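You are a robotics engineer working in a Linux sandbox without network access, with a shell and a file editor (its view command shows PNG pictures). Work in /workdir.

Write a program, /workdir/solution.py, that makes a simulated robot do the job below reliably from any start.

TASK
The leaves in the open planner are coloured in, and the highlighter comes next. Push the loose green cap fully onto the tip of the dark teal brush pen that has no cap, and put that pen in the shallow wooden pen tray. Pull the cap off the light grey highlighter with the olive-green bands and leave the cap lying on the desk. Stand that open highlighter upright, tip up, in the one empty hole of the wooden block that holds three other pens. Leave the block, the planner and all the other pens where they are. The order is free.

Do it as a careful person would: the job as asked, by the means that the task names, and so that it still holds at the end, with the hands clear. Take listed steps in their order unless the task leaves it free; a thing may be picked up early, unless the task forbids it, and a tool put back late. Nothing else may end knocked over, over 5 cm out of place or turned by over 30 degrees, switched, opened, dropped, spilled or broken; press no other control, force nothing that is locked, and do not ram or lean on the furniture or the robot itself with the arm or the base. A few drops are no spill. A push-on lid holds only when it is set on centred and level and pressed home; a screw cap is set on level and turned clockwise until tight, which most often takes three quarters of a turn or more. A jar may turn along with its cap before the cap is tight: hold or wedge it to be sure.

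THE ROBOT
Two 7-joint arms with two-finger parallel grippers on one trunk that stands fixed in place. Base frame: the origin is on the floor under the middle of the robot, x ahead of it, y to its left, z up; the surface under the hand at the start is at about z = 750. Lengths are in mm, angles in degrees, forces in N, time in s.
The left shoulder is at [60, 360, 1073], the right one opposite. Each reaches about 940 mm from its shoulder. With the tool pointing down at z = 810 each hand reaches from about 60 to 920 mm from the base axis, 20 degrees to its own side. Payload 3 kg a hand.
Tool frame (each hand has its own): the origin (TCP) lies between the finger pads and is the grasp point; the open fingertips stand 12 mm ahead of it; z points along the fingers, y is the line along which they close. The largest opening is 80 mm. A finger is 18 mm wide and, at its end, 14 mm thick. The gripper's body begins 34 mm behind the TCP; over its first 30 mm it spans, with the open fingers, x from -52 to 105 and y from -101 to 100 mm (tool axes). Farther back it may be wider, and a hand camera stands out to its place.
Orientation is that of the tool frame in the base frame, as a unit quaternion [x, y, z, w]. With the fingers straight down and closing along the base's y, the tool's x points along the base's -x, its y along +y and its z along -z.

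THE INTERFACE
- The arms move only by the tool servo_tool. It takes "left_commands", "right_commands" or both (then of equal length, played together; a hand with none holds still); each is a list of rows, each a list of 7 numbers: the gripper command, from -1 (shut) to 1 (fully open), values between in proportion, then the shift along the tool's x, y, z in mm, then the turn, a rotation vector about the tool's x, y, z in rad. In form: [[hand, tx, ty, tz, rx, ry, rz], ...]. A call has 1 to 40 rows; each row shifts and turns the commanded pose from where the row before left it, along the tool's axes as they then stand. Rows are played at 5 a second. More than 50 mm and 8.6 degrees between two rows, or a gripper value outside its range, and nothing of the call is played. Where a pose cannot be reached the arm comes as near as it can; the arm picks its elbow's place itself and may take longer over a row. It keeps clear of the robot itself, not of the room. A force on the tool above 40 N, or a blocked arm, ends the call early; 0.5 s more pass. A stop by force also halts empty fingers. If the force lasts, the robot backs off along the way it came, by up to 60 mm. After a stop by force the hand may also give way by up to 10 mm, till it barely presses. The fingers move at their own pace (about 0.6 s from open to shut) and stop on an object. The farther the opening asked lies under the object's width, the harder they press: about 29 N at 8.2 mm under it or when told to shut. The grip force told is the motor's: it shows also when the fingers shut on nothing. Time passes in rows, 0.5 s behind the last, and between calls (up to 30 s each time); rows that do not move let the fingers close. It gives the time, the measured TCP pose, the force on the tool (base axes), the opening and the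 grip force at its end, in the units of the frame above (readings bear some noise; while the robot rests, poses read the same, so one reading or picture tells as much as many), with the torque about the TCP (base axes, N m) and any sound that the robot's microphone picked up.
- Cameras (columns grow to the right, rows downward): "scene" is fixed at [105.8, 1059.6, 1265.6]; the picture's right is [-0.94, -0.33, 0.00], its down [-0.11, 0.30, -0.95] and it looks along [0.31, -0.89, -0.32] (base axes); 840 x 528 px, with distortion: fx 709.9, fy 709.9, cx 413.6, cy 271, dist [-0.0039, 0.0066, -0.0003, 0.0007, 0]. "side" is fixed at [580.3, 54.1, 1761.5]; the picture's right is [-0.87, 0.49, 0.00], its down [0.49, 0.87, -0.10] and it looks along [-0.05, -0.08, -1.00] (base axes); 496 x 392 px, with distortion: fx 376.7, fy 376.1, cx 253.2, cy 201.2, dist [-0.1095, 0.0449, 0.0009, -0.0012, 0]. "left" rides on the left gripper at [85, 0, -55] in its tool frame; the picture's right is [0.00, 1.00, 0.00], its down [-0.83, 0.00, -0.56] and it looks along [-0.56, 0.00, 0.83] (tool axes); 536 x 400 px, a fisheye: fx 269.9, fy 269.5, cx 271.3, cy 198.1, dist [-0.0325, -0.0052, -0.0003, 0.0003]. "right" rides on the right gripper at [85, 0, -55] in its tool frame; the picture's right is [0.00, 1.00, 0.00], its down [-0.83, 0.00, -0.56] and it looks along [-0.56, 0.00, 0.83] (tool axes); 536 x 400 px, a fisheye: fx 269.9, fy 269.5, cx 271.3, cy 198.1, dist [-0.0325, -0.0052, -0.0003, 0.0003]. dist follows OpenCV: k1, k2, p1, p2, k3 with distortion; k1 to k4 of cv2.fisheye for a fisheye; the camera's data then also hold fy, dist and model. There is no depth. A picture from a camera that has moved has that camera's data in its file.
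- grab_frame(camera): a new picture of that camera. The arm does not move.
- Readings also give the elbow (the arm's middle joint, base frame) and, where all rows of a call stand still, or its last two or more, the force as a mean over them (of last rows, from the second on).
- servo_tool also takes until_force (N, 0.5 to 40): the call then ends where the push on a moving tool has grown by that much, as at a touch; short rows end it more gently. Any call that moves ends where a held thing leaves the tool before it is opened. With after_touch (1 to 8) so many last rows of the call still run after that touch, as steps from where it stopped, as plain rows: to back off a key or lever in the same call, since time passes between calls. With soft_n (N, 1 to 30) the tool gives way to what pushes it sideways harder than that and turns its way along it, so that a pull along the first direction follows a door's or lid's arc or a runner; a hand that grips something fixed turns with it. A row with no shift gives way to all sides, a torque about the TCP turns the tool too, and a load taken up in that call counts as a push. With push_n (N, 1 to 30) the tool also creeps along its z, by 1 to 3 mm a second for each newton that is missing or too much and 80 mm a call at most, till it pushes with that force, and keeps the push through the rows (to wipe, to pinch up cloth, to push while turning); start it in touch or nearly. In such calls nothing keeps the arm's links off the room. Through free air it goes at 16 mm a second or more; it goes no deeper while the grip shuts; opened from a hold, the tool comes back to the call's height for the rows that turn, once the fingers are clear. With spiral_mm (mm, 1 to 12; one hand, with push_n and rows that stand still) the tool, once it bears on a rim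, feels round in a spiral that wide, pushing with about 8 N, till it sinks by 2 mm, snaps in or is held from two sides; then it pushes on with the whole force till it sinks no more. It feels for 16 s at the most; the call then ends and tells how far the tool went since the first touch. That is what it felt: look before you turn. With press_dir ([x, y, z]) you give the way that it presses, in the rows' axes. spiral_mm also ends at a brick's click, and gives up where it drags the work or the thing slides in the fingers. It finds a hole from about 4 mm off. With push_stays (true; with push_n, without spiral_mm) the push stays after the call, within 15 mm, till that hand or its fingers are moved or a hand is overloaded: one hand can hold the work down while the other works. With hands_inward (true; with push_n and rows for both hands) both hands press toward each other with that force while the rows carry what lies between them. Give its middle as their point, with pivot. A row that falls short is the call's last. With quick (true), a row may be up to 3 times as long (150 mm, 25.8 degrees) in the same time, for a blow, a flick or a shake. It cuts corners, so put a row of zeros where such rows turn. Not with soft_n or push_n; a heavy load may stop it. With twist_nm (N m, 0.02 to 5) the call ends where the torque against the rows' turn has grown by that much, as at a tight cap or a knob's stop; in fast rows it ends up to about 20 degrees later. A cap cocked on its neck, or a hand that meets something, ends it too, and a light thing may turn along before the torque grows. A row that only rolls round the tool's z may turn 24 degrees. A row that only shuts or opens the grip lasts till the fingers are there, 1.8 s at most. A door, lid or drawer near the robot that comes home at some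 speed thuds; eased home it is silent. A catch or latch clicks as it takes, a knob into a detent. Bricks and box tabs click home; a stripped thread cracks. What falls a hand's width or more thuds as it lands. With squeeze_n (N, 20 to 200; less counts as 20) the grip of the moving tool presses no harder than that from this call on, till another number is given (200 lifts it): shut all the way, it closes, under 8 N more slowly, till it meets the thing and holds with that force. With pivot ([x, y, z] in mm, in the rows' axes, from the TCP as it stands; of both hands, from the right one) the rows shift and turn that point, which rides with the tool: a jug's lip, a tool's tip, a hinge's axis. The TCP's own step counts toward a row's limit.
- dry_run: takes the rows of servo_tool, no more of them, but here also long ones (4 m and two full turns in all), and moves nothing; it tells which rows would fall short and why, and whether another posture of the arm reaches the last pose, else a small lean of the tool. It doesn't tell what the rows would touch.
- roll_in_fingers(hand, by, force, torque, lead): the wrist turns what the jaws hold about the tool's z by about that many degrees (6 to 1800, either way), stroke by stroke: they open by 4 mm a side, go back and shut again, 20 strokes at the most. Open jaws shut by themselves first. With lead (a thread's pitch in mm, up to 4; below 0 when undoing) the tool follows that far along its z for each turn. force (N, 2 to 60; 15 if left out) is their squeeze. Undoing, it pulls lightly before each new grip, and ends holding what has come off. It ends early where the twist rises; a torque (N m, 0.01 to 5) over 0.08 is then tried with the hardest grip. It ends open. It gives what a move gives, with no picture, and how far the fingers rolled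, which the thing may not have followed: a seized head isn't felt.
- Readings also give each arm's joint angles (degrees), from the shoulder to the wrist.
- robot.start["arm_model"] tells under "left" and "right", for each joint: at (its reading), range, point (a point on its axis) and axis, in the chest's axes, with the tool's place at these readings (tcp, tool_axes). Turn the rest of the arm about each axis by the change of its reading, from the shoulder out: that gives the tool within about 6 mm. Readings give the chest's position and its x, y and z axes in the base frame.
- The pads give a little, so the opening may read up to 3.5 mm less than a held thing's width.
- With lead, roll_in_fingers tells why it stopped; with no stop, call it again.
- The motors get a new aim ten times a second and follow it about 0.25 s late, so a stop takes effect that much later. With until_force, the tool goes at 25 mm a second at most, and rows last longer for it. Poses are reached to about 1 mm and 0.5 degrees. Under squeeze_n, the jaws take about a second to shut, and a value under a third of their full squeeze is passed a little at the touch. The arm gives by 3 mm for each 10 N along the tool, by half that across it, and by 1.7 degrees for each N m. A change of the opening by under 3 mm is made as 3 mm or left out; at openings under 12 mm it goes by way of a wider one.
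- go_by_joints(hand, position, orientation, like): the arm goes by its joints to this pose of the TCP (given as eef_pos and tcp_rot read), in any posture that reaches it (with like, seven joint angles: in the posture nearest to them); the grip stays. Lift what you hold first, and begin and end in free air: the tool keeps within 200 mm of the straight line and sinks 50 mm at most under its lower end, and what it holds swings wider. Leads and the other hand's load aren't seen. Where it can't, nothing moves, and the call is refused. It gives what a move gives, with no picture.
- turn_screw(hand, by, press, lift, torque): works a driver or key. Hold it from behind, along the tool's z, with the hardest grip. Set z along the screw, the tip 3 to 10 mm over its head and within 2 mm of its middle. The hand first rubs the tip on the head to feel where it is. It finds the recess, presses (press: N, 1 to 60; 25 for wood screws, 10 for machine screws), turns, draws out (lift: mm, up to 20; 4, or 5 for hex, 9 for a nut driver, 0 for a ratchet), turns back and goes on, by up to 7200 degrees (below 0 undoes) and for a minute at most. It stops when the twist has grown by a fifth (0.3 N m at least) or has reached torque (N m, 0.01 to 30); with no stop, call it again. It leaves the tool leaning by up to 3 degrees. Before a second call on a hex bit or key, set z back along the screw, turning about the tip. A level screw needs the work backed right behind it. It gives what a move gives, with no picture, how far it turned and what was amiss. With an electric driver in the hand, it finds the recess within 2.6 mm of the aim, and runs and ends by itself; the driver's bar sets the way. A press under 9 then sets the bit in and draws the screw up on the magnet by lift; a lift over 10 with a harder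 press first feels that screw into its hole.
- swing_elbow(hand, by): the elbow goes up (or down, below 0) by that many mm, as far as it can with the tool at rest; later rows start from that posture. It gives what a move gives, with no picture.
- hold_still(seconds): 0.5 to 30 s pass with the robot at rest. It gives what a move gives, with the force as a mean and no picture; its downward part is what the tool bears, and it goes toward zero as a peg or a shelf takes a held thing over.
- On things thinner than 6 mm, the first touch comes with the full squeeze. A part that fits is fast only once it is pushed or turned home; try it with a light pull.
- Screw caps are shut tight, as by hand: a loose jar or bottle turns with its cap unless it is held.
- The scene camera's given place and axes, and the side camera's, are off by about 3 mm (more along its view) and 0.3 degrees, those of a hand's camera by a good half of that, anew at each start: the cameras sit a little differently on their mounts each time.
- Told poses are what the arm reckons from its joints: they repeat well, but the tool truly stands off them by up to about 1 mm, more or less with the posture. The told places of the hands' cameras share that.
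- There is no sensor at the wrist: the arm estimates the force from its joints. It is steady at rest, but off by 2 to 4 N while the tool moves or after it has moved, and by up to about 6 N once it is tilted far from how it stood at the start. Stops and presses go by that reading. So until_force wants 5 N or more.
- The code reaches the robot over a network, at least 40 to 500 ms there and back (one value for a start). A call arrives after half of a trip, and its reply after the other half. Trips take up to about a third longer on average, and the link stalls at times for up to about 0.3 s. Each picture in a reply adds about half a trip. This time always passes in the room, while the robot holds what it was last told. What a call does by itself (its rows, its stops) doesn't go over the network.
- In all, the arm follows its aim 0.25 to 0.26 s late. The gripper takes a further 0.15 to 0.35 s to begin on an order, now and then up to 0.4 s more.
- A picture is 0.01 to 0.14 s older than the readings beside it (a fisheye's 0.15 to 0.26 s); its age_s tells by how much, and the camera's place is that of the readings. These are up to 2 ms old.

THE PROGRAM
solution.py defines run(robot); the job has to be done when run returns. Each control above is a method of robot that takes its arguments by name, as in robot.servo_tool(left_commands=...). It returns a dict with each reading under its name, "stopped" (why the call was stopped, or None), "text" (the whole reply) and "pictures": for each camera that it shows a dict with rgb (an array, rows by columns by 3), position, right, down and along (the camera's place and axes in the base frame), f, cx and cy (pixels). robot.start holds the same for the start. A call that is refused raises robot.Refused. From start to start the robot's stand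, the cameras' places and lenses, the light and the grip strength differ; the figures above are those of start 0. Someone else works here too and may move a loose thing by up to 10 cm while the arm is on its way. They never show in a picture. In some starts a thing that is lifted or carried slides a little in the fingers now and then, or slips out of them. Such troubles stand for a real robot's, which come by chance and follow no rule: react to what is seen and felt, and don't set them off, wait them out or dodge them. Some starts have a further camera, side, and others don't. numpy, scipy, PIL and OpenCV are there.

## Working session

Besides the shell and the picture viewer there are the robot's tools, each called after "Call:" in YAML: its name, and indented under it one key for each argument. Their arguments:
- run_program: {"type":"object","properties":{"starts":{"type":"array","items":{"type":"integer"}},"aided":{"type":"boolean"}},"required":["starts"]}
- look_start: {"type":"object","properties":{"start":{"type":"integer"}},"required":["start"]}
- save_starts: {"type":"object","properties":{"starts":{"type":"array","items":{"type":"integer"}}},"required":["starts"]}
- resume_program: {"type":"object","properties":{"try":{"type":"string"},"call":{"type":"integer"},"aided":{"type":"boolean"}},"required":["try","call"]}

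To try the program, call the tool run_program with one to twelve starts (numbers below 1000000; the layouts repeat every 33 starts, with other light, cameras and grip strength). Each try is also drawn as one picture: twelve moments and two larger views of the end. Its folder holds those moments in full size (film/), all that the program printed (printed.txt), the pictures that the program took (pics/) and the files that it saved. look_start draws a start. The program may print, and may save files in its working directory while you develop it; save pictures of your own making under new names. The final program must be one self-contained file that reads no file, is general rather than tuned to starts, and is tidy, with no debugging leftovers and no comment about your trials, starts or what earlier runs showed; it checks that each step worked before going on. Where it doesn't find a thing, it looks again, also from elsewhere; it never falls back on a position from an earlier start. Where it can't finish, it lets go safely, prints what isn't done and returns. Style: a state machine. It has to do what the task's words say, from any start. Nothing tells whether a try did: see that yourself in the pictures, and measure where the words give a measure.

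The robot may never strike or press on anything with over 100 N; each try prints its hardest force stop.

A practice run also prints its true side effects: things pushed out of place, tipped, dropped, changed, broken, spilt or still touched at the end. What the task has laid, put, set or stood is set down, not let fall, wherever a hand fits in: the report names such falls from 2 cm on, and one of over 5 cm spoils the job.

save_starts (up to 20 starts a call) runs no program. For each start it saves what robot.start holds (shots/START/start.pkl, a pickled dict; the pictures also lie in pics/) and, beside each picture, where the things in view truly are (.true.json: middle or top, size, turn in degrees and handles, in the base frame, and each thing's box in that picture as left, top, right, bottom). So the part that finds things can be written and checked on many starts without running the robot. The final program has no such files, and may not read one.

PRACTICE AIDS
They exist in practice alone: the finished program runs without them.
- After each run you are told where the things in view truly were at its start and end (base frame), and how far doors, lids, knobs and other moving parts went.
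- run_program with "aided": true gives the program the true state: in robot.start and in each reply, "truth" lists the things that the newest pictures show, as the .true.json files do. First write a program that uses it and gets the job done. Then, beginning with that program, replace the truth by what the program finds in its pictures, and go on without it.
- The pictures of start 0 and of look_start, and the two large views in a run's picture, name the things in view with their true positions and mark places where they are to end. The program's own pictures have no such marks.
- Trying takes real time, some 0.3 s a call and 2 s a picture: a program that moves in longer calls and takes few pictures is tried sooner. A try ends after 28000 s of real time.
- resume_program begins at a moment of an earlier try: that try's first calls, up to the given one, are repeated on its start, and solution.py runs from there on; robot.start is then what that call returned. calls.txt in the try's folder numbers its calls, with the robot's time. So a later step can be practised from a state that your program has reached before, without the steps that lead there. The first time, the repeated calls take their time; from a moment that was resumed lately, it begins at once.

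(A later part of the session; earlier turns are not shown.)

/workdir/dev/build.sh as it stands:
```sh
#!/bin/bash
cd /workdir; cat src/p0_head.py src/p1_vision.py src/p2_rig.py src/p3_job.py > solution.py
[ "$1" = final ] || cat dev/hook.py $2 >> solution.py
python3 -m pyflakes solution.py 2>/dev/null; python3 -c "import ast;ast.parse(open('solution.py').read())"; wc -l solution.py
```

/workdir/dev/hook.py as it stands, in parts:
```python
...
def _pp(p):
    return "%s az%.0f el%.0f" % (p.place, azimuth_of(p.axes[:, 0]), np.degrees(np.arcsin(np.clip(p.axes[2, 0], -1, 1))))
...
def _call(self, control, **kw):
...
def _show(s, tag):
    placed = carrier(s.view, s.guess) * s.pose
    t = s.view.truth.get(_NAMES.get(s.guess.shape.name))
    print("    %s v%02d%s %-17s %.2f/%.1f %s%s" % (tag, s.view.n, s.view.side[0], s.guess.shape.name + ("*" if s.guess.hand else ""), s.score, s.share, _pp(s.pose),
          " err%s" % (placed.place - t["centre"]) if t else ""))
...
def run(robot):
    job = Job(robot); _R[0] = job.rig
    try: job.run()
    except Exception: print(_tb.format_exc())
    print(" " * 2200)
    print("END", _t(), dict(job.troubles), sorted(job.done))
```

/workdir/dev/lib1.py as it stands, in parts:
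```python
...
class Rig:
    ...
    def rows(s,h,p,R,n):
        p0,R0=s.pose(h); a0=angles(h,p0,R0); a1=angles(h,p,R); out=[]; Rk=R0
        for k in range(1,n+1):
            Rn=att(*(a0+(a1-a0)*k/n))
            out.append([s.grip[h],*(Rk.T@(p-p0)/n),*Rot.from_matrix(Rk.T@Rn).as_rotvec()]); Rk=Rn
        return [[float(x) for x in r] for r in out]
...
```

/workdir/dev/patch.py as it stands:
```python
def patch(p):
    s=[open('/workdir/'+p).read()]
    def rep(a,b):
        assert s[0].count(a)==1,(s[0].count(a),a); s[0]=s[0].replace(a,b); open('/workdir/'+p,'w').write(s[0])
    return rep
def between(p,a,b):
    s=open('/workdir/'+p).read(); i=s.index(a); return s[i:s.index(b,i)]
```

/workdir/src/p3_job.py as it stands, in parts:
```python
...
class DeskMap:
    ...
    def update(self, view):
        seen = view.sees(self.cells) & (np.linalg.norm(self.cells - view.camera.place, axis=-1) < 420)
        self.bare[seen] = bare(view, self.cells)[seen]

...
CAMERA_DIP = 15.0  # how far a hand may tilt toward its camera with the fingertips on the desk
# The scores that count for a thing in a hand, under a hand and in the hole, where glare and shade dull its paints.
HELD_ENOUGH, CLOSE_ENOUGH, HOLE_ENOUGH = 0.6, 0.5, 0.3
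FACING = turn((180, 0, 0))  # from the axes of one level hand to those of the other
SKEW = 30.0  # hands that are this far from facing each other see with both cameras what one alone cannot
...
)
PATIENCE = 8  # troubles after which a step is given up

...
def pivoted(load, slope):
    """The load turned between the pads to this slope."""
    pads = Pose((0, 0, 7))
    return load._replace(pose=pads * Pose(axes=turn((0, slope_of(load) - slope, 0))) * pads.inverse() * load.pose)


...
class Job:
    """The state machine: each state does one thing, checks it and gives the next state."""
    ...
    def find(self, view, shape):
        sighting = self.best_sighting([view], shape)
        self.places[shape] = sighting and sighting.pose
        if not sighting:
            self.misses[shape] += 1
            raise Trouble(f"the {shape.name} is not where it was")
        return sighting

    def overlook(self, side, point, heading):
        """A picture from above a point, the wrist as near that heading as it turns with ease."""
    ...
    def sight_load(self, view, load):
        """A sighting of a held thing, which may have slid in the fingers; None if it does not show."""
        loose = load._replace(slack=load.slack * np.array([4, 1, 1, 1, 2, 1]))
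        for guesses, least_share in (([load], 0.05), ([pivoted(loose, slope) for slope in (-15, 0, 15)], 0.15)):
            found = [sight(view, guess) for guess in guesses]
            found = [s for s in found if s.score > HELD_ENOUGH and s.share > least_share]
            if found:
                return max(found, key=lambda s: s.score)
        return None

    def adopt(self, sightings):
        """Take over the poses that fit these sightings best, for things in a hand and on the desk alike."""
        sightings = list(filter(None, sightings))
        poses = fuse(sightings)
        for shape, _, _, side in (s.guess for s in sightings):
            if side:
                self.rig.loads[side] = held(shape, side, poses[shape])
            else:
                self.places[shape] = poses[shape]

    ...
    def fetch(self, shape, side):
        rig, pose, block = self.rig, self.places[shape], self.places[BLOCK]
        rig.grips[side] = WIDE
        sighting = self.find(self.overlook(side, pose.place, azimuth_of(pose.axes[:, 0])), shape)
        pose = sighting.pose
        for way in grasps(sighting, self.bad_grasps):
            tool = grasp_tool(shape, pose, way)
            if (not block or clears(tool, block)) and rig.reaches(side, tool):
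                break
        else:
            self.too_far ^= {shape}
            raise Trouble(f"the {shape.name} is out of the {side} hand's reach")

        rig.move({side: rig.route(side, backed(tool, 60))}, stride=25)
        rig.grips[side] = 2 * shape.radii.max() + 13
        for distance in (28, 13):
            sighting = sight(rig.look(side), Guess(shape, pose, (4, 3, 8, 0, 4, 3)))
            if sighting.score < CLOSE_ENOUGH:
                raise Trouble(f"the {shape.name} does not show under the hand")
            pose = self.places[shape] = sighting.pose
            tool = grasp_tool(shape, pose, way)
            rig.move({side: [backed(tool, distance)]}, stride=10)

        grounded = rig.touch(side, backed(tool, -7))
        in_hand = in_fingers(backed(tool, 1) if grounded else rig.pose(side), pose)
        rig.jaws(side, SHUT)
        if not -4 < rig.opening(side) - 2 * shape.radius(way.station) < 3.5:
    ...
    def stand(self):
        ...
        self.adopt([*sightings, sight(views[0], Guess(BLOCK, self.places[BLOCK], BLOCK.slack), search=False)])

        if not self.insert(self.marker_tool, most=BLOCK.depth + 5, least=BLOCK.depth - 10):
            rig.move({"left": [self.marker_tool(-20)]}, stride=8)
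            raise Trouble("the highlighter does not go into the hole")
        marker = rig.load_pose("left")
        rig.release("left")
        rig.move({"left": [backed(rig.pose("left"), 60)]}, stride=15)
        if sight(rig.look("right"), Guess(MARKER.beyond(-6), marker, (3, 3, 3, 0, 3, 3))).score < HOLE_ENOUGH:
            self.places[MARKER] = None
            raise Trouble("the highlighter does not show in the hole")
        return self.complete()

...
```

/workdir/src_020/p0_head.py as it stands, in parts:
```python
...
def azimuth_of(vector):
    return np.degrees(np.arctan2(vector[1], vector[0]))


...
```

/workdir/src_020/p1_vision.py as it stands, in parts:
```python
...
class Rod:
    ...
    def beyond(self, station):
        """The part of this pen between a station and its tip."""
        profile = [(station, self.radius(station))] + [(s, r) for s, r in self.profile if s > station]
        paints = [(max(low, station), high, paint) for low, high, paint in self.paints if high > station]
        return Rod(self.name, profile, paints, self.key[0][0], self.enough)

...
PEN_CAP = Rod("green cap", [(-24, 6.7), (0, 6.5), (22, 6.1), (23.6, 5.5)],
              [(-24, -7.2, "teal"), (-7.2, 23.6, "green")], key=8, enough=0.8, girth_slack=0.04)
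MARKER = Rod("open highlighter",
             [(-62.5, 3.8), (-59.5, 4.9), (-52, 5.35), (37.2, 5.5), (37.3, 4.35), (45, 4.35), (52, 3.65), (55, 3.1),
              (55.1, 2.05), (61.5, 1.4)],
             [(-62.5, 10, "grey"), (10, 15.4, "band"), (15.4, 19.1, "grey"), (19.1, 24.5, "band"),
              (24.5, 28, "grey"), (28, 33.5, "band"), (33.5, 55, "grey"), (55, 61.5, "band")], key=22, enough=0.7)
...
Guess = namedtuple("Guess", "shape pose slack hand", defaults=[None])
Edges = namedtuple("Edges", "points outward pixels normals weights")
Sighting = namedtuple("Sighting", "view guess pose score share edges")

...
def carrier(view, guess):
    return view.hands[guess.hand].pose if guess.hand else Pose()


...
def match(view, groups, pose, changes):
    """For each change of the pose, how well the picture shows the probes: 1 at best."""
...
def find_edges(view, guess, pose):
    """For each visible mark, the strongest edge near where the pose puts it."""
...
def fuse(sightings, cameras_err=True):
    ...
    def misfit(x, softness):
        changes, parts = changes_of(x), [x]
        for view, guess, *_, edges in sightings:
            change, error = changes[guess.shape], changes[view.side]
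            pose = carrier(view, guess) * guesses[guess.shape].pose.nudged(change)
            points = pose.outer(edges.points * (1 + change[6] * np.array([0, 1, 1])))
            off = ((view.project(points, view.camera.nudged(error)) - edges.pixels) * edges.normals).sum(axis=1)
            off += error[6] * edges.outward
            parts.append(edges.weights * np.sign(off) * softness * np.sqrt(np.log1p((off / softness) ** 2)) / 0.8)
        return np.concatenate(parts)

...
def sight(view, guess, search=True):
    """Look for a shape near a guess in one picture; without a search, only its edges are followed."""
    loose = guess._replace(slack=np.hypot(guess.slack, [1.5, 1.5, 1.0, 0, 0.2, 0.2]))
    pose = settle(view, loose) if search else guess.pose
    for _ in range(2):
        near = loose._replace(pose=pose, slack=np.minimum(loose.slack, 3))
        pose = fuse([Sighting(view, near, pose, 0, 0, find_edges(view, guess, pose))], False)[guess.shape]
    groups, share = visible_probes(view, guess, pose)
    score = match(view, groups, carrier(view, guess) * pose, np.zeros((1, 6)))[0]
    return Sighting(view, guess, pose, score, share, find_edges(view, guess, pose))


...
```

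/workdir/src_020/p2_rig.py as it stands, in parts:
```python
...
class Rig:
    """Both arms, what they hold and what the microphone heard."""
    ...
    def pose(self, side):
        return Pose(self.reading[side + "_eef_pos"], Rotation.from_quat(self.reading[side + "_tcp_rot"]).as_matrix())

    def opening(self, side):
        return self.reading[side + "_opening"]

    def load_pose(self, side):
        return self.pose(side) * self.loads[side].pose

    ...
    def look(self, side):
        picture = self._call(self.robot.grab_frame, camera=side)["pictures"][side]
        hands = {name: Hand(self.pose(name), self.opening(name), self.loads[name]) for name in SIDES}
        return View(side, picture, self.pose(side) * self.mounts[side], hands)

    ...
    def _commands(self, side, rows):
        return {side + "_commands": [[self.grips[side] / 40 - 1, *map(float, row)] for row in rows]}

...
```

```bash
cd /workdir && cat > /tmp/p.py <<'EOF'
exec(open('/workdir/dev/patch.py').read())
rep=patch('src/p1_vision.py')
rep('Sighting = namedtuple("Sighting", "view guess pose score share edges")','Sighting = namedtuple("Sighting", "view guess pose edges score outline share", defaults=[0, 0, 0])')
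rep('        for view, guess, *_, edges in sightings:','        for view, guess, _, edges, *_ in sightings:')
rep('Sighting(view, near, pose, 0, 0, find_edges(view, guess, pose))','Sighting(view, near, pose, find_edges(view, guess, pose))')
rep('''    score = match(view, groups, carrier(view, guess) * pose, np.zeros((1, 6)))[0]
    return Sighting(view, guess, pose, score, share, find_edges(view, guess, pose))
''','''    score, outline = (match(view, some, carrier(view, guess) * pose, np.zeros((1, 6)))[0]
                      for some in (groups, [group for group in groups if group.paint == "edge"]))
    return Sighting(view, guess, pose, find_edges(view, guess, pose), score, outline, share)


def shows(sighting):
    """Whether a thing is where it was expected; from close by, glare may wash out its paints but not its outline."""
    return sighting.score + sighting.outline > 0.95
''')
P='src/p3_job.py'; rep=patch(P)
rep(between(P,'# The scores that count for a thing in a hand','FACING ='),'''HELD_ENOUGH, HELD_SURE = 0.5, 0.8  # scores for a thing in a hand, where shade dulls its paints
''')
rep(between(P,'        loose = load._replace(slack=load.slack * np.array([4','    def adopt('),'''        found = [s for s in [sight(view, load)] if s.share > 0.05]
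        if not found or found[0].score < HELD_SURE:
            loose = load._replace(slack=load.slack * np.array([4, 1, 1, 1, 2, 1]))
            found += [s for s in (sight(view, pivoted(loose, slope)) for slope in (-15, 0, 15)) if s.share > 0.15]
        found = [s for s in found if s.score > HELD_ENOUGH]
        return max(found, key=lambda s: s.score + 0.1 * (s.guess is load), default=None)

''')
rep('            if sighting.score < CLOSE_ENOUGH:\n','            if not shows(sighting):\n')
rep('if sight(rig.look("right"), Guess(MARKER.beyond(-6), marker, (3, 3, 3, 0, 3, 3))).score < HOLE_ENOUGH:','if not shows(sight(rig.look("right"), Guess(MARKER.beyond(-6), marker, (3, 3, 3, 0, 3, 3)))):')
rep('PATIENCE = 8 ','PATIENCE = 14 ')
rep('''        sighting = self.find(self.overlook(side, pose.place, azimuth_of(pose.axes[:, 0])), shape)
''','''        heading = azimuth_of(pose.axes[:, 0]) + 100 * self.misses[shape]
        sighting = self.find(self.overlook(side, pose.place, heading), shape)
''')
rep=patch('dev/hook.py')
rep('%.2f/%.1f %s%s" % (tag, s.view.n, s.view.side[0], s.guess.shape.name + ("*" if s.guess.hand else ""), s.score, s.share, _pp(s.pose),','%.2f/%.1f %s o%.1f%s" % (tag, s.view.n, s.view.side[0], s.guess.shape.name + ("*" if s.guess.hand else ""), s.score, s.share, _pp(s.pose), s.outline,')
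rep('''    print(" " * 2200)
''','''    print("\\n".join(["."] * 3))
''')
EOF
python3 /tmp/p.py; cat > dev/drop.py <<'EOF'


# ======================= development: let loads fall on purpose, to practise the recovery
_DROP = dict(SHAPES=(PEN_CAP,), P=1 / 45, MOST=5, UNTIL="mate")
_rng = [None]; _drops = [0]; _job = [None]
_play1 = Rig._play
def _play(self, rows, still, **options):
    for side, own in rows.items():
        load = self.loads[side]
        if load and load.shape in _DROP["SHAPES"] and not options and _drops[0] < _DROP["MOST"] and self.load_pose(side).place[2] > 785:
            hit = np.flatnonzero(_rng[0].random(len(own)) < _DROP["P"])
            if len(hit):
                k = int(hit[0])
                while k > 30:
                    _play1(self, {s: r[:30] for s, r in rows.items()}, 0); rows = {s: r[30:] for s, r in rows.items()}; k -= 30
                cmd = {}
                for s, r in rows.items():
                    cmd.update(self._commands(s, (r + [[0] * 6] * 40)[:k + 5]))
                for row in cmd[side + "_commands"][k:]: row[0] = (self.opening(side) + 9) / 40 - 1
                self.reading = self._call(self.robot.servo_tool, **cmd)
                _drops[0] += 1
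                print("DROPPED", load.shape.name, "from", self.load_pose(side).place, "troubles before", sum(_job[0].troubles.values()))
                _job[0].troubles.clear(); _job[0].misses.clear(); _job[0].bad_grasps.clear()
                return _play1(self, {side: []}, 9)
    return _play1(self, rows, still, **options)
Rig._play = _play
_complete0 = Job.complete
def _complete(self):
    nxt = _complete0(self)
    return None if self.step.state == _DROP["UNTIL"] else nxt
Job.complete = _complete
_init0 = Job.__init__
def _init(self, robot):
    _init0(self, robot); _job[0] = self
    _rng[0] = np.random.default_rng(int(abs(robot.start["pictures"]["left"]["f"]) * 1e4) + int(np.asarray(robot.start["pictures"]["left"]["rgb"]).sum()))
Job.__init__ = _init
EOF
dev/build.sh dev dev/drop.py; grep -n '" " \* 2200\|\["\."\]' dev/hook.py
```

```text
1479 solution.py
90:    print("\n".join(["."] * 3))
```

```bash
cd /workdir && python3 - <<'EOF'
exec(open('/workdir/dev/patch.py').read())
rep=patch('dev/hook.py'); rep('''    print("\\n".join(["."] * 3))
''','''    print(" " * 2600)
''')
EOF
dev/build.sh dev dev/drop.py
cat > dev/drops.py <<'EOF'
import sys,re,glob
for d in sorted(glob.glob('/workdir/runs/%s_start*'%sys.argv[1]),key=lambda d:int(d.split('start')[1])):
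    L=open(d+'/printed.txt').read().splitlines(); print('==',d.split('/')[-1],L[-1][:90] if L else '')
    out='';first=False
    for l in L:
        if l.startswith('DROPPED'):
            if out: print('  ',out)
            out=re.sub(r'\s+',' ',l[8:].split('troubles')[0]); first=True; continue
        if not out: continue
        m=re.match(r' *[\d.]+ c\d+ (SURVEY|PUT_DOWN|FETCH) ?(.*)',l)
        if m: out+=' '+m[1][0]+(m[2].split()[-1][0] if m[1]!='SURVEY' else '')
        m=re.match(r'    scan v(\d+). (.*?) +([\d.]+)/[\d.]+ \[(.*?)\]',l)
        if m and first and 'tray' not in l: out+=' (v%s %s @%s)'%(m[1],m[3],','.join(str(round(float(x))) for x in m[4].split())); first=False
        if l.startswith('Trouble') and 'lost its' not in l: out+=' !'+l.split(': ',1)[1][4:48]+'!'
        if 'STOP' in l and 'left the tool' not in l: out+=' STOP'
        if 'Traceback' in l: out+=' TRACEBACK'
    print('  ',out)
EOF
```

```text
1479 solution.py
```

Call:
run_program:
  starts: [0,1,2,3,4,5,6,7]
  aided: true

```text
start 0: the program ran to its end; ended at 929 s after 652 calls; force stops 1, the hardest at 40 N; side effects: pen sage/cap was dropped, not set down; picture: runs/022_start0/film.png
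truly, at the start (base frame, mm): sage brush pen middle [818.0, -104.0, 767.0], turned 13.0 degrees; pen tray top [500.0, -150.0, 755.0], turned -90.0 degrees; olive highlighter middle [468.0, 100.0, 756.0], turned -90.0 degrees; marker stand's hole top [570.0, 256.0, 754.0], turned 90.0 degrees; blush highlighter cap middle [571.0, 230.0, 872.0], turned -180.0 degrees; sepia fineliner cap middle [571.0, 204.0, 872.0], turned -180.0 degrees; black fineliner cap middle [571.0, 178.0, 872.0], turned -180.0 degrees; mist pen cap middle [572.0, -147.0, 761.0], turned -90.0 degrees; brick pen cap middle [570.0, -167.0, 761.0], turned -90.0 degrees; cocoa pen cap middle [571.0, -126.0, 761.0], turned -90.0 degrees; sky pen cap middle [570.0, -106.0, 761.0], turned -90.0 degrees; plum pen cap middle [572.0, -85.0, 761.0], turned -90.0 degrees; mist brush pen middle [497.0, -147.0, 760.0], turned -90.0 degrees; coral pen cap middle [571.0, -65.0, 761.0], turned -90.0 degrees; cocoa brush pen middle [496.0, -126.0, 760.0], turned -90.0 degrees; brick brush pen middle [495.0, -167.0, 760.0], turned -90.0 degrees
truly, at the end (base frame, mm): sage brush pen middle [658.0, -248.0, 755.0], turned -168.0 degrees; pen tray top [525.0, -182.0, 755.0], turned -79.0 degrees; olive highlighter middle [569.0, 257.0, 816.0], turned 0.0 degrees; marker stand's hole top [570.0, 256.0, 754.0], turned 90.0 degrees; olive highlighter cap middle [696.0, -243.0, 755.0], turned -170.0 degrees; black fineliner cap middle [571.0, 178.0, 872.0], turned -180.0 degrees; sepia fineliner cap middle [571.0, 204.0, 872.0], turned -180.0 degrees; blush highlighter cap middle [571.0, 230.0, 872.0], turned -180.0 degrees; rose brush pen middle [768.0, -217.0, 755.0], turned 154.0 degrees; brick pen cap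 middle [584.0, -146.0, 761.0], turned -88.0 degrees; eraser middle [630.0, -420.0, 756.0], turned -70.0 degrees; sage pen cap middle [754.0, -187.0, 756.0], turned 155.0 degrees; pen tray middle [525.0, -182.0, 758.0], turned -79.0 degrees; black fineliner middle [570.0, 178.0, 816.0], turned -180.0 degrees; mist pen cap middle [586.0, -120.0, 761.0], turned -84.0 degrees; sepia fineliner middle [570.0, 204.0, 816.0], turned -180.0 degrees
truly, parts that move: binder clip lever turns from 0 (shut) to 67 (open) degrees: 32.9 at the start, 32 to 33.8 on the way, 32.3 at the end; planner cover turns from 0 (shut) to 180 (open) degrees: 177.9 at the start, 177.9 to 177.9 on the way, 177.9 at the end; binder clip lever turns from 0 (shut) to 67 (open) degrees: 32.9 at the start, 32.6 to 33.5 on the way, 33.5 at the end; binder clip lever turns from 0 (shut) to 68 (open) degrees: 31.4 at the start, 31.4 to 31.4 on the way, 31.4 at the end; binder clip lever turns from 0 (shut) to 68 (open) degrees: 31.4 at the start, 31.4 to 31.4 on the way, 31.4 at the end; label printer's power key slides from 0 (shut) to 2 (open) mm: -0 at the start, -0 to -0 on the way, -0 at the end; print key slides from 0 (shut) to 2 (open) mm: -0 at the start, -0 to -0 on the way, -0 at the end; cassette flap turns from 0 (shut) to 110 (open) degrees: -0 at the start, -0 to -0 on the way, -0 at the end
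                                                                                                                                                                                                                                                                                                                                                                                                                                                                                                                                                                                                                                                                                                                                                                                                                                                                                                                                                                                                                                                                                                                                                                                                                                                                                                                                                                                                                                                                                                                                                                                                                                                                                                                                                                                                                                                                                                                                                                                                                                                                                                                                                                                                                                                                                                                                                                                                                                                                                                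   
END 928.5 c652 {'mate': 14, 'uncap': 1, 'lay_cap': 2} ['lay_cap', 'stand', 'uncap', 'withdraw']

start 1: the program ran to its end; ended at 150 s after 65 calls; force stops 0; side effects: pen sage is still touched; picture: runs/022_start1/film.png
truly, at the start (base frame, mm): sage brush pen middle [768.0, -154.0, 767.0], turned 13.0 degrees; pen tray top [450.0, -200.0, 755.0], turned -90.0 degrees; olive highlighter middle [418.0, 50.0, 756.0], turned -90.0 degrees; marker stand's hole top [520.0, 206.0, 754.0], turned 90.0 degrees; blush highlighter cap middle [521.0, 180.0, 872.0], turned -180.0 degrees; sepia fineliner cap middle [521.0, 154.0, 872.0], turned -180.0 degrees; black fineliner cap middle [521.0, 128.0, 872.0], turned -180.0 degrees; blush highlighter middle [520.0, 180.0, 816.0], turned -180.0 degrees; sepia fineliner middle [520.0, 154.0, 816.0], turned -180.0 degrees; black fineliner middle [520.0, 128.0, 816.0], turned -180.0 degrees; mist pen cap middle [522.0, -197.0, 761.0], turned -90.0 degrees; brick pen cap middle [520.0, -217.0, 761.0], turned -90.0 degrees; cocoa pen cap middle [521.0, -176.0, 761.0], turned -90.0 degrees; mist brush pen middle [447.0, -197.0, 760.0], turned -90.0 degrees; brick brush pen middle [445.0, -217.0, 760.0], turned -90.0 degrees; cocoa brush pen middle [446.0, -176.0, 760.0], turned -90.0 degrees
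truly, at the end (base frame, mm): sage brush pen middle [639.0, -251.0, 840.0], turned 0.0 degrees; pen tray top [450.0, -200.0, 755.0], turned -90.0 degrees; olive highlighter middle [418.0, 50.0, 756.0], turned -90.0 degrees; marker stand's hole top [520.0, 206.0, 754.0], turned 90.0 degrees; sage pen cap middle [639.0, -251.0, 916.0], turned -32.0 degrees; rose brush pen middle [717.0, -267.0, 755.0], turned 154.0 degrees; brick pen cap middle [520.0, -217.0, 761.0], turned -90.0 degrees; mist pen cap middle [522.0, -197.0, 761.0], turned -90.0 degrees; rose pen cap middle [751.0, -199.0, 756.0], turned 154.0 degrees; cocoa pen cap middle [521.0, -176.0, 761.0], turned -90.0 degrees; sky pen cap middle [520.0, -156.0, 761.0], turned -90.0 degrees; plum pen cap middle [522.0, -135.0, 761.0], turned -90.0 degrees; coral pen cap middle [521.0, -115.0, 761.0], turned -90.0 degrees; moss pen cap middle [520.0, -94.0, 761.0], turned -90.0 degrees; pen tray middle [450.0, -200.0, 758.0], turned -90.0 degrees; brick brush pen middle [445.0, -217.0, 760.0], turned -90.0 degrees
truly, parts that move: binder clip lever turns from 0 (shut) to 67 (open) degrees: 32.9 at the start, 32.3 to 33 on the way, 33 at the end; binder clip lever turns from 0 (shut) to 68 (open) degrees: 31.4 at the start, 31.4 to 31.4 on the way, 31.4 at the end; planner cover turns from 0 (shut) to 180 (open) degrees: 177.9 at the start, 177.9 to 177.9 on the way, 177.9 at the end; binder clip lever turns from 0 (shut) to 67 (open) degrees: 32.8 at the start, 32.2 to 33.9 on the way, 32.2 at the end
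                                                                                                                                                                                                                                                                                                                                                                                                                                                                                                                                                                                                                                                                                                                                                                                                                                                                                                                                                                                                                                                                                                                                                                                                                                                                                                                                                                                                                                                                                                                                                                                                                                                                                                                                                                                                                                                                                                                                                                                                                                                                                                                                                                                                                                                                                                                                                                                                                                                                                                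                                                                
END 149.6 c65 {'mate': 1} ['mate']

start 2: the program ran to its end; ended at 640 s after 289 calls; force stops 0; side effects: pen sage/cap was dropped, not set down; picture: runs/022_start2/film.png
truly, at the start (base frame, mm): sage brush pen middle [768.0, -104.0, 767.0], turned 13.0 degrees; pen tray top [450.0, -150.0, 755.0], turned -90.0 degrees; olive highlighter middle [418.0, 100.0, 756.0], turned -90.0 degrees; marker stand's hole top [520.0, 256.0, 754.0], turned 90.0 degrees; blush highlighter cap middle [521.0, 230.0, 872.0], turned 180.0 degrees; sepia fineliner cap middle [521.0, 204.0, 872.0], turned 180.0 degrees; black fineliner cap middle [521.0, 178.0, 872.0], turned 180.0 degrees; blush highlighter middle [520.0, 230.0, 816.0], turned 180.0 degrees; sepia fineliner middle [520.0, 204.0, 816.0], turned 180.0 degrees; mist pen cap middle [522.0, -147.0, 761.0], turned -90.0 degrees; brick pen cap middle [520.0, -167.0, 761.0], turned -90.0 degrees; cocoa pen cap middle [521.0, -126.0, 761.0], turned -90.0 degrees; sky pen cap middle [520.0, -106.0, 761.0], turned -90.0 degrees; black fineliner middle [520.0, 178.0, 816.0], turned 180.0 degrees; mist brush pen middle [446.0, -147.0, 760.0], turned -90.0 degrees; brick brush pen middle [444.0, -167.0, 760.0], turned -90.0 degrees
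truly, at the end (base frame, mm): sage brush pen middle [638.0, -252.0, 755.0], turned -170.0 degrees; pen tray top [450.0, -150.0, 755.0], turned -90.0 degrees; olive highlighter middle [521.0, 257.0, 816.0], turned 0.0 degrees; marker stand's hole top [520.0, 256.0, 754.0], turned 90.0 degrees; olive highlighter cap middle [603.0, -255.0, 755.0], turned -170.0 degrees; rose brush pen middle [717.0, -217.0, 755.0], turned 154.0 degrees; sage pen cap middle [680.0, 58.0, 786.0], turned -4.0 degrees; black fineliner cap middle [521.0, 178.0, 872.0], turned 180.0 degrees; sepia fineliner cap middle [521.0, 204.0, 872.0], turned 180.0 degrees; eraser middle [580.0, -420.0, 756.0], turned -70.0 degrees; brick pen cap middle [520.0, -167.0, 761.0], turned -90.0 degrees; rose pen cap middle [751.0, -149.0, 756.0], turned 154.0 degrees; left calendar page middle [727.0, 116.0, 762.0], its own corners [[609.0, 146.0, 764.0], [653.0, 16.0, 759.0], [847.0, 84.0, 759.0], [799.0, 214.0, 764.0]], 100% lying open; blush highlighter cap middle [521.0, 230.0, 872.0], turned 180.0 degrees; mist pen cap middle [522.0, -147.0, 761.0], turned -90.0 degrees; planner cover middle [726.0, 118.0, 757.0], turned to 177.9 degrees (shut 0.0, open 180.0)
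truly, parts that move: binder clip lever turns from 0 (shut) to 67 (open) degrees: 32.9 at the start, 32.3 to 33.4 on the way, 32.4 at the end; planner cover turns from 0 (shut) to 180 (open) degrees: 177.9 at the start, 177.9 to 177.9 on the way, 177.9 at the end; binder clip lever turns from 0 (shut) to 68 (open) degrees: 31.4 at the start, 31.4 to 31.4 on the way, 31.4 at the end; binder clip lever turns from 0 (shut) to 67 (open) degrees: 32.9 at the start, 32 to 33.7 on the way, 32.5 at the end; binder clip lever turns from 0 (shut) to 67 (open) degrees: 32.5 at the start, 32.5 to 32.5 on the way, 32.5 at the end; ink pad lid turns from 0 (shut) to 175 (open) degrees: -0 at the start, -0 to -0 on the way, -0 at the end; label printer's power key slides from 0 (shut) to 2 (open) mm: -0 at the start, -0 to -0 on the way, -0 at the end; cassette flap turns from 0 (shut) to 110 (open) degrees: -0 at the start, -0 to -0 on the way, -0 at the end
                                                                                                                                                                                                                                                                                                                                                                                                                                                                                                                                                                                                                                                                                                                                                                                                                                                                                                                                                                                                                                                                                                                                                                                                                                                                                                                                                                                                                                                                                               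                                                                                                                                                                                                                                                                                                                                                                                                                                                                                                                                                                                                                                                                                                                                                                                                                                                                                                                                                                                                                  
END 639.7 c289 {'mate': 14, 'uncap': 1} ['lay_cap', 'stand', 'uncap', 'withdraw']

start 3: the program ran to its end; ended at 140 s after 65 calls; force stops 0; side effects: pen sage is still touched; picture: runs/022_start3/film.png
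truly, at the start (base frame, mm): sage brush pen middle [818.0, -104.0, 767.0], turned 13.0 degrees; pen tray top [500.0, -150.0, 755.0], turned -90.0 degrees; olive highlighter middle [468.0, 100.0, 756.0], turned -90.0 degrees; marker stand's hole top [570.0, 256.0, 754.0], turned 90.0 degrees; blush highlighter cap middle [571.0, 230.0, 872.0], turned 180.0 degrees; sepia fineliner cap middle [571.0, 204.0, 872.0], turned 180.0 degrees; black fineliner cap middle [571.0, 178.0, 872.0], turned 180.0 degrees; brick brush pen middle [494.0, -167.0, 760.0], turned -90.0 degrees; mist brush pen middle [496.0, -147.0, 760.0], turned -90.0 degrees; brick pen cap middle [570.0, -167.0, 761.0], turned -90.0 degrees; pen tray middle [500.0, -150.0, 758.0], turned -90.0 degrees; cocoa brush pen middle [495.0, -126.0, 760.0], turned -90.0 degrees; mist pen cap middle [572.0, -147.0, 761.0], turned -90.0 degrees; cocoa pen cap middle [571.0, -126.0, 761.0], turned -90.0 degrees; sky brush pen middle [494.0, -106.0, 760.0], turned -90.0 degrees; sky pen cap middle [570.0, -106.0, 761.0], turned -90.0 degrees
truly, at the end (base frame, mm): sage brush pen middle [640.0, -251.0, 840.0], turned 3.0 degrees; pen tray top [500.0, -150.0, 755.0], turned -90.0 degrees; olive highlighter middle [468.0, 100.0, 756.0], turned -90.0 degrees; marker stand's hole top [570.0, 256.0, 754.0], turned 90.0 degrees; sage pen cap middle [640.0, -251.0, 916.0], turned -3.0 degrees; brick pen cap middle [570.0, -167.0, 761.0], turned -90.0 degrees; mist pen cap middle [572.0, -147.0, 761.0], turned -90.0 degrees; rose brush pen middle [767.0, -217.0, 755.0], turned 154.0 degrees; cocoa pen cap middle [571.0, -126.0, 761.0], turned -90.0 degrees; sky pen cap middle [570.0, -106.0, 761.0], turned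 -90.0 degrees; eraser middle [630.0, -420.0, 756.0], turned -70.0 degrees; brick brush pen middle [494.0, -167.0, 760.0], turned -90.0 degrees; pen tray middle [500.0, -150.0, 758.0], turned -90.0 degrees; plum pen cap middle [572.0, -85.0, 761.0], turned -90.0 degrees; mist brush pen middle [496.0, -147.0, 760.0], turned -90.0 degrees; cocoa brush pen middle [495.0, -126.0, 760.0], turned -90.0 degrees
truly, parts that move: binder clip lever turns from 0 (shut) to 67 (open) degrees: 32.9 at the start, 32.1 to 34.2 on the way, 32.7 at the end; planner cover turns from 0 (shut) to 180 (open) degrees: 177.9 at the start, 177.9 to 177.9 on the way, 177.9 at the end; binder clip lever turns from 0 (shut) to 67 (open) degrees: 32.9 at the start, 32.8 to 33.8 on the way, 33.8 at the end; binder clip lever turns from 0 (shut) to 68 (open) degrees: 31.4 at the start, 31.4 to 31.4 on the way, 31.4 at the end; binder clip lever turns from 0 (shut) to 68 (open) degrees: 31.4 at the start, 31.4 to 31.4 on the way, 31.4 at the end
                                                                                                                                                                                                                                                                                                                                                                                                                                                                                                                                                                                                                                                                                                                                                                                                                                                                                                                                                                                                                                                                                                                                                                                                                                                                                                                                                                                                                   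                                                                                                                                                                                                                                                                                                                                                                                                                                                                                                                                                                                                                                                                                                                                                                                                                                                                                                                                                                                                                                                                                                                                             
END 139.7 c65 {'mate': 1} ['mate']

start 4: the program ran to its end; ended at 150 s after 66 calls; force stops 0; side effects: pen sage is still touched; picture: runs/022_start4/film.png
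truly, at the start (base frame, mm): sage brush pen middle [768.0, -154.0, 767.0], turned 13.0 degrees; pen tray top [450.0, -200.0, 755.0], turned -90.0 degrees; olive highlighter middle [418.0, 50.0, 756.0], turned -90.0 degrees; marker stand's hole top [520.0, 206.0, 754.0], turned 90.0 degrees; sepia fineliner cap middle [521.0, 154.0, 872.0], turned -180.0 degrees; blush highlighter cap middle [521.0, 180.0, 872.0], turned -180.0 degrees; black fineliner cap middle [521.0, 128.0, 872.0], turned -180.0 degrees; sepia fineliner middle [520.0, 154.0, 816.0], turned -180.0 degrees; blush highlighter middle [520.0, 180.0, 816.0], turned -180.0 degrees; black fineliner middle [520.0, 128.0, 816.0], turned -180.0 degrees; marker stand middle [520.0, 167.0, 779.0], turned 90.0 degrees; sand brush pen middle [561.0, 280.0, 755.0], turned 90.0 degrees; sand pen cap middle [485.0, 280.0, 756.0], turned 90.0 degrees; binder clip lever middle [701.0, 131.0, 765.0], turned to 32.9 degrees (shut 0.0, open 67.0); ochre brush pen middle [561.0, 330.0, 755.0], turned 90.0 degrees; ochre pen cap middle [485.0, 330.0, 756.0], turned 90.0 degrees
truly, at the end (base frame, mm): sage brush pen middle [638.0, -253.0, 840.0], turned 1.0 degrees; pen tray top [450.0, -200.0, 755.0], turned -90.0 degrees; olive highlighter middle [418.0, 50.0, 756.0], turned -90.0 degrees; marker stand's hole top [520.0, 206.0, 754.0], turned 90.0 degrees; sage pen cap middle [638.0, -254.0, 916.0], turned -1.0 degrees; rose brush pen middle [717.0, -267.0, 755.0], turned 154.0 degrees; brick pen cap middle [520.0, -217.0, 761.0], turned -90.0 degrees; mist pen cap middle [522.0, -197.0, 761.0], turned -90.0 degrees; rose pen cap middle [751.0, -199.0, 756.0], turned 154.0 degrees; cocoa pen cap middle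 [521.0, -176.0, 761.0], turned -90.0 degrees; sky pen cap middle [520.0, -156.0, 761.0], turned -90.0 degrees; plum pen cap middle [522.0, -135.0, 761.0], turned -90.0 degrees; coral pen cap middle [521.0, -115.0, 761.0], turned -90.0 degrees; pen tray middle [450.0, -200.0, 758.0], turned -90.0 degrees; moss pen cap middle [520.0, -94.0, 761.0], turned -90.0 degrees; brick brush pen middle [445.0, -217.0, 760.0], turned -90.0 degrees
truly, parts that move: binder clip lever turns from 0 (shut) to 67 (open) degrees: 32.9 at the start, 32.3 to 33.8 on the way, 32.4 at the end; binder clip lever turns from 0 (shut) to 67 (open) degrees: 32.9 at the start, 32.8 to 33.8 on the way, 33.8 at the end; binder clip lever turns from 0 (shut) to 68 (open) degrees: 31.4 at the start, 31.4 to 31.4 on the way, 31.4 at the end; planner cover turns from 0 (shut) to 180 (open) degrees: 177.9 at the start, 177.9 to 177.9 on the way, 177.9 at the end
                                                                                                                                                                                                                                                                                                                                                                                                                                                                                                                                                                                                                                                                                                                                                                                                                                                                                                                                                                                                                                                                                                                                                                                                                                                                                                                                                                                                                                                                                                            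                                                                                                                                                                                                                                                                                                                                                                                                                                                                                                                                                                                                                                                                                                                                                                                                                                                                                                                                                                                                                                                    
END 150.1 c66 {'mate': 1} ['mate']

start 5: the program ran to its end; ended at 124 s after 49 calls; force stops 0; side effects: pen sage is still touched; picture: runs/022_start5/film.png
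truly, at the start (base frame, mm): sage brush pen middle [768.0, -104.0, 767.0], turned 13.0 degrees; pen tray top [450.0, -150.0, 755.0], turned -90.0 degrees; olive highlighter middle [418.0, 100.0, 756.0], turned -90.0 degrees; marker stand's hole top [520.0, 256.0, 754.0], turned 90.0 degrees; blush highlighter cap middle [521.0, 230.0, 872.0], turned 180.0 degrees; sepia fineliner cap middle [521.0, 204.0, 872.0], turned 180.0 degrees; black fineliner cap middle [521.0, 178.0, 872.0], turned 180.0 degrees; blush highlighter middle [520.0, 230.0, 816.0], turned 180.0 degrees; sepia fineliner middle [520.0, 204.0, 816.0], turned 180.0 degrees; black fineliner middle [520.0, 178.0, 816.0], turned 180.0 degrees; brick pen cap middle [520.0, -167.0, 761.0], turned -90.0 degrees; mist pen cap middle [522.0, -147.0, 761.0], turned -90.0 degrees; cocoa pen cap middle [521.0, -126.0, 761.0], turned -90.0 degrees; brick brush pen middle [444.0, -167.0, 760.0], turned -90.0 degrees; mist brush pen middle [446.0, -147.0, 760.0], turned -90.0 degrees; sky pen cap middle [520.0, -106.0, 761.0], turned -90.0 degrees
truly, at the end (base frame, mm): sage brush pen middle [639.0, -252.0, 840.0], turned 2.0 degrees; pen tray top [450.0, -150.0, 755.0], turned -90.0 degrees; olive highlighter middle [418.0, 100.0, 756.0], turned -90.0 degrees; marker stand's hole top [520.0, 256.0, 754.0], turned 90.0 degrees; sage pen cap middle [639.0, -251.0, 916.0], turned 0.0 degrees; rose brush pen middle [717.0, -217.0, 755.0], turned 154.0 degrees; brick pen cap middle [520.0, -167.0, 761.0], turned -90.0 degrees; mist pen cap middle [522.0, -147.0, 761.0], turned -90.0 degrees; rose pen cap middle [751.0, -149.0, 756.0], turned 154.0 degrees; cocoa pen cap middle [521.0, -126.0, 761.0],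 turned -90.0 degrees; eraser middle [580.0, -420.0, 756.0], turned -70.0 degrees; sky pen cap middle [520.0, -106.0, 761.0], turned -90.0 degrees; plum pen cap middle [522.0, -85.0, 761.0], turned -90.0 degrees; pen tray middle [450.0, -150.0, 758.0], turned -90.0 degrees; brick brush pen middle [444.0, -167.0, 760.0], turned -90.0 degrees; coral pen cap middle [521.0, -65.0, 761.0], turned -90.0 degrees
truly, parts that move: binder clip lever turns from 0 (shut) to 67 (open) degrees: 32.9 at the start, 32.3 to 33.9 on the way, 32.3 at the end; planner cover turns from 0 (shut) to 180 (open) degrees: 177.9 at the start, 177.9 to 177.9 on the way, 177.9 at the end; binder clip lever turns from 0 (shut) to 68 (open) degrees: 31.4 at the start, 31.4 to 31.4 on the way, 31.4 at the end; binder clip lever turns from 0 (shut) to 67 (open) degrees: 32.9 at the start, 32.3 to 32.9 on the way, 32.7 at the end
                                                                                                                                                                                                                                                                                                                                                                                                                                                                                                                                                                                                                                                                                                                                                                                                                                                                                                                                                                                                                                                                                                                                                                                                                                                                                                                                                                                                                                                                                                                                           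                                                                                                                                                                                                                                                                                                                                                                                                                                                                                                                                                                                                                                                                                                                                                                                                                                                                                                                                                                                                                              
END 124.1 c49 {} ['mate']

start 6: the program ran to its end; ended at 160 s after 86 calls; force stops 0; side effects: pen sage is still touched; pen sage/cap was dropped, not set down; picture: runs/022_start6/film.png
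truly, at the start (base frame, mm): sage brush pen middle [818.0, -104.0, 767.0], turned 13.0 degrees; pen tray top [500.0, -150.0, 755.0], turned -90.0 degrees; olive highlighter middle [468.0, 100.0, 756.0], turned -90.0 degrees; marker stand's hole top [570.0, 256.0, 754.0], turned 90.0 degrees; blush highlighter cap middle [571.0, 230.0, 872.0], turned 180.0 degrees; sepia fineliner cap middle [571.0, 204.0, 872.0], turned 180.0 degrees; black fineliner cap middle [571.0, 178.0, 872.0], turned 180.0 degrees; blush highlighter middle [570.0, 230.0, 816.0], turned 180.0 degrees; sepia fineliner middle [570.0, 204.0, 816.0], turned 180.0 degrees; black fineliner middle [570.0, 178.0, 816.0], turned 180.0 degrees; marker stand middle [570.0, 217.0, 779.0], turned 90.0 degrees; sand pen cap middle [535.0, 330.0, 756.0], turned 90.0 degrees; ochre pen cap middle [535.0, 380.0, 756.0], turned 90.0 degrees; sand brush pen middle [611.0, 330.0, 755.0], turned 90.0 degrees; ochre brush pen middle [611.0, 380.0, 755.0], turned 90.0 degrees; brick pen cap middle [570.0, -167.0, 761.0], turned -90.0 degrees
truly, at the end (base frame, mm): sage brush pen middle [639.0, -249.0, 840.0], turned 4.0 degrees; pen tray top [500.0, -150.0, 755.0], turned -90.0 degrees; olive highlighter middle [468.0, 100.0, 756.0], turned -90.0 degrees; marker stand's hole top [570.0, 256.0, 754.0], turned 90.0 degrees; sage pen cap middle [639.0, -250.0, 916.0], turned 61.0 degrees; brick pen cap middle [570.0, -167.0, 761.0], turned -90.0 degrees; mist pen cap middle [572.0, -147.0, 761.0], turned -90.0 degrees; rose brush pen middle [767.0, -217.0, 755.0], turned 154.0 degrees; cocoa pen cap middle [571.0, -126.0, 761.0], turned -90.0 degrees; sky pen cap middle [570.0, -106.0, 761.0], turned -90.0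 degrees; eraser middle [630.0, -420.0, 756.0], turned -70.0 degrees; brick brush pen middle [494.0, -167.0, 760.0], turned -90.0 degrees; pen tray middle [500.0, -150.0, 758.0], turned -90.0 degrees; plum pen cap middle [572.0, -85.0, 761.0], turned -90.0 degrees; mist brush pen middle [496.0, -147.0, 760.0], turned -90.0 degrees; cocoa brush pen middle [495.0, -126.0, 760.0], turned -90.0 degrees
truly, parts that move: binder clip lever turns from 0 (shut) to 67 (open) degrees: 32.9 at the start, 31.9 to 34.1 on the way, 33.3 at the end; planner cover turns from 0 (shut) to 180 (open) degrees: 177.9 at the start, 177.9 to 177.9 on the way, 177.9 at the end; binder clip lever turns from 0 (shut) to 67 (open) degrees: 32.9 at the start, 32.9 to 33 on the way, 33 at the end; binder clip lever turns from 0 (shut) to 68 (open) degrees: 31.4 at the start, 31.4 to 31.4 on the way, 31.4 at the end; binder clip lever turns from 0 (shut) to 68 (open) degrees: 31.4 at the start, 31.4 to 31.4 on the way, 31.4 at the end
                                                                                                                                                                                                                                                                                                                                                                                                                                                                                                                                                                                                                                                                                                                                                                                                                                                                                                                                                                                                                                                                                                                                                                                                                                                                                                                                                                                                                             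                                                                                                                                                                                                                                                                                                                                                                                                                                                                                                                                                                                                                                                                                                                                                                                                                                                                                                                                                                                                                                                                                                                                   
END 160.0 c86 {'mate': 1} ['mate']

start 7: the program ran to its end; ended at 104 s after 49 calls; force stops 0; side effects: pen sage is still touched; picture: runs/022_start7/film.png
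truly, at the start (base frame, mm): sage brush pen middle [768.0, -154.0, 767.0], turned 13.0 degrees; pen tray top [450.0, -200.0, 755.0], turned -90.0 degrees; olive highlighter middle [418.0, 50.0, 756.0], turned -90.0 degrees; marker stand's hole top [520.0, 206.0, 754.0], turned 90.0 degrees; blush highlighter cap middle [521.0, 180.0, 872.0], turned 180.0 degrees; sepia fineliner cap middle [521.0, 154.0, 872.0], turned 180.0 degrees; black fineliner cap middle [521.0, 128.0, 872.0], turned 180.0 degrees; blush highlighter middle [520.0, 180.0, 816.0], turned 180.0 degrees; sepia fineliner middle [520.0, 154.0, 816.0], turned 180.0 degrees; sand brush pen middle [561.0, 280.0, 755.0], turned 90.0 degrees; black fineliner middle [520.0, 128.0, 816.0], turned 180.0 degrees; ochre brush pen middle [561.0, 330.0, 755.0], turned 90.0 degrees; marker stand middle [520.0, 167.0, 779.0], turned 90.0 degrees; sand pen cap middle [485.0, 280.0, 756.0], turned 90.0 degrees; ochre pen cap middle [485.0, 330.0, 756.0], turned 90.0 degrees; binder clip lever middle [701.0, 131.0, 765.0], turned to 32.9 degrees (shut 0.0, open 67.0)
truly, at the end (base frame, mm): sage brush pen middle [639.0, -251.0, 839.0], turned 1.0 degrees; pen tray top [450.0, -200.0, 755.0], turned -90.0 degrees; olive highlighter middle [418.0, 50.0, 756.0], turned -90.0 degrees; marker stand's hole top [520.0, 206.0, 754.0], turned 90.0 degrees; sage pen cap middle [640.0, -251.0, 916.0], turned 1.0 degrees; rose brush pen middle [717.0, -267.0, 755.0], turned 154.0 degrees; brick pen cap middle [520.0, -217.0, 761.0], turned -90.0 degrees; mist pen cap middle [522.0, -197.0, 761.0], turned -90.0 degrees; rose pen cap middle [751.0, -199.0, 756.0], turned 154.0 degrees; cocoa pen cap middle [521.0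, -176.0, 761.0], turned -90.0 degrees; sky pen cap middle [520.0, -156.0, 761.0], turned -90.0 degrees; plum pen cap middle [522.0, -135.0, 761.0], turned -90.0 degrees; coral pen cap middle [521.0, -115.0, 761.0], turned -90.0 degrees; moss pen cap middle [520.0, -94.0, 761.0], turned -90.0 degrees; pen tray middle [450.0, -200.0, 758.0], turned -90.0 degrees; brick brush pen middle [444.0, -217.0, 760.0], turned -90.0 degrees
truly, parts that move: binder clip lever turns from 0 (shut) to 67 (open) degrees: 32.9 at the start, 32.6 to 32.9 on the way, 32.9 at the end; binder clip lever turns from 0 (shut) to 67 (open) degrees: 32.9 at the start, 32.5 to 33.4 on the way, 33.4 at the end; binder clip lever turns from 0 (shut) to 68 (open) degrees: 31.4 at the start, 31.4 to 31.4 on the way, 31.4 at the end; planner cover turns from 0 (shut) to 180 (open) degrees: 177.9 at the start, 177.9 to 177.9 on the way, 177.9 at the end
                                                                                                                                                                                                                                                                                                                                                                                                                                                                                                                                                                                                                                                                                                                                                                                                                                                                                                                                                                                                                                                                                                                                                                                                                                                                                                                                                                                                                                                                                                                   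                                                                                                                                                                                                                                                                                                                                                                                                                                                                                                                                                                                                                                                                                                                                                                                                                                                                                                                                                                                                                                                      
END 104.3 c49 {} ['mate']
```

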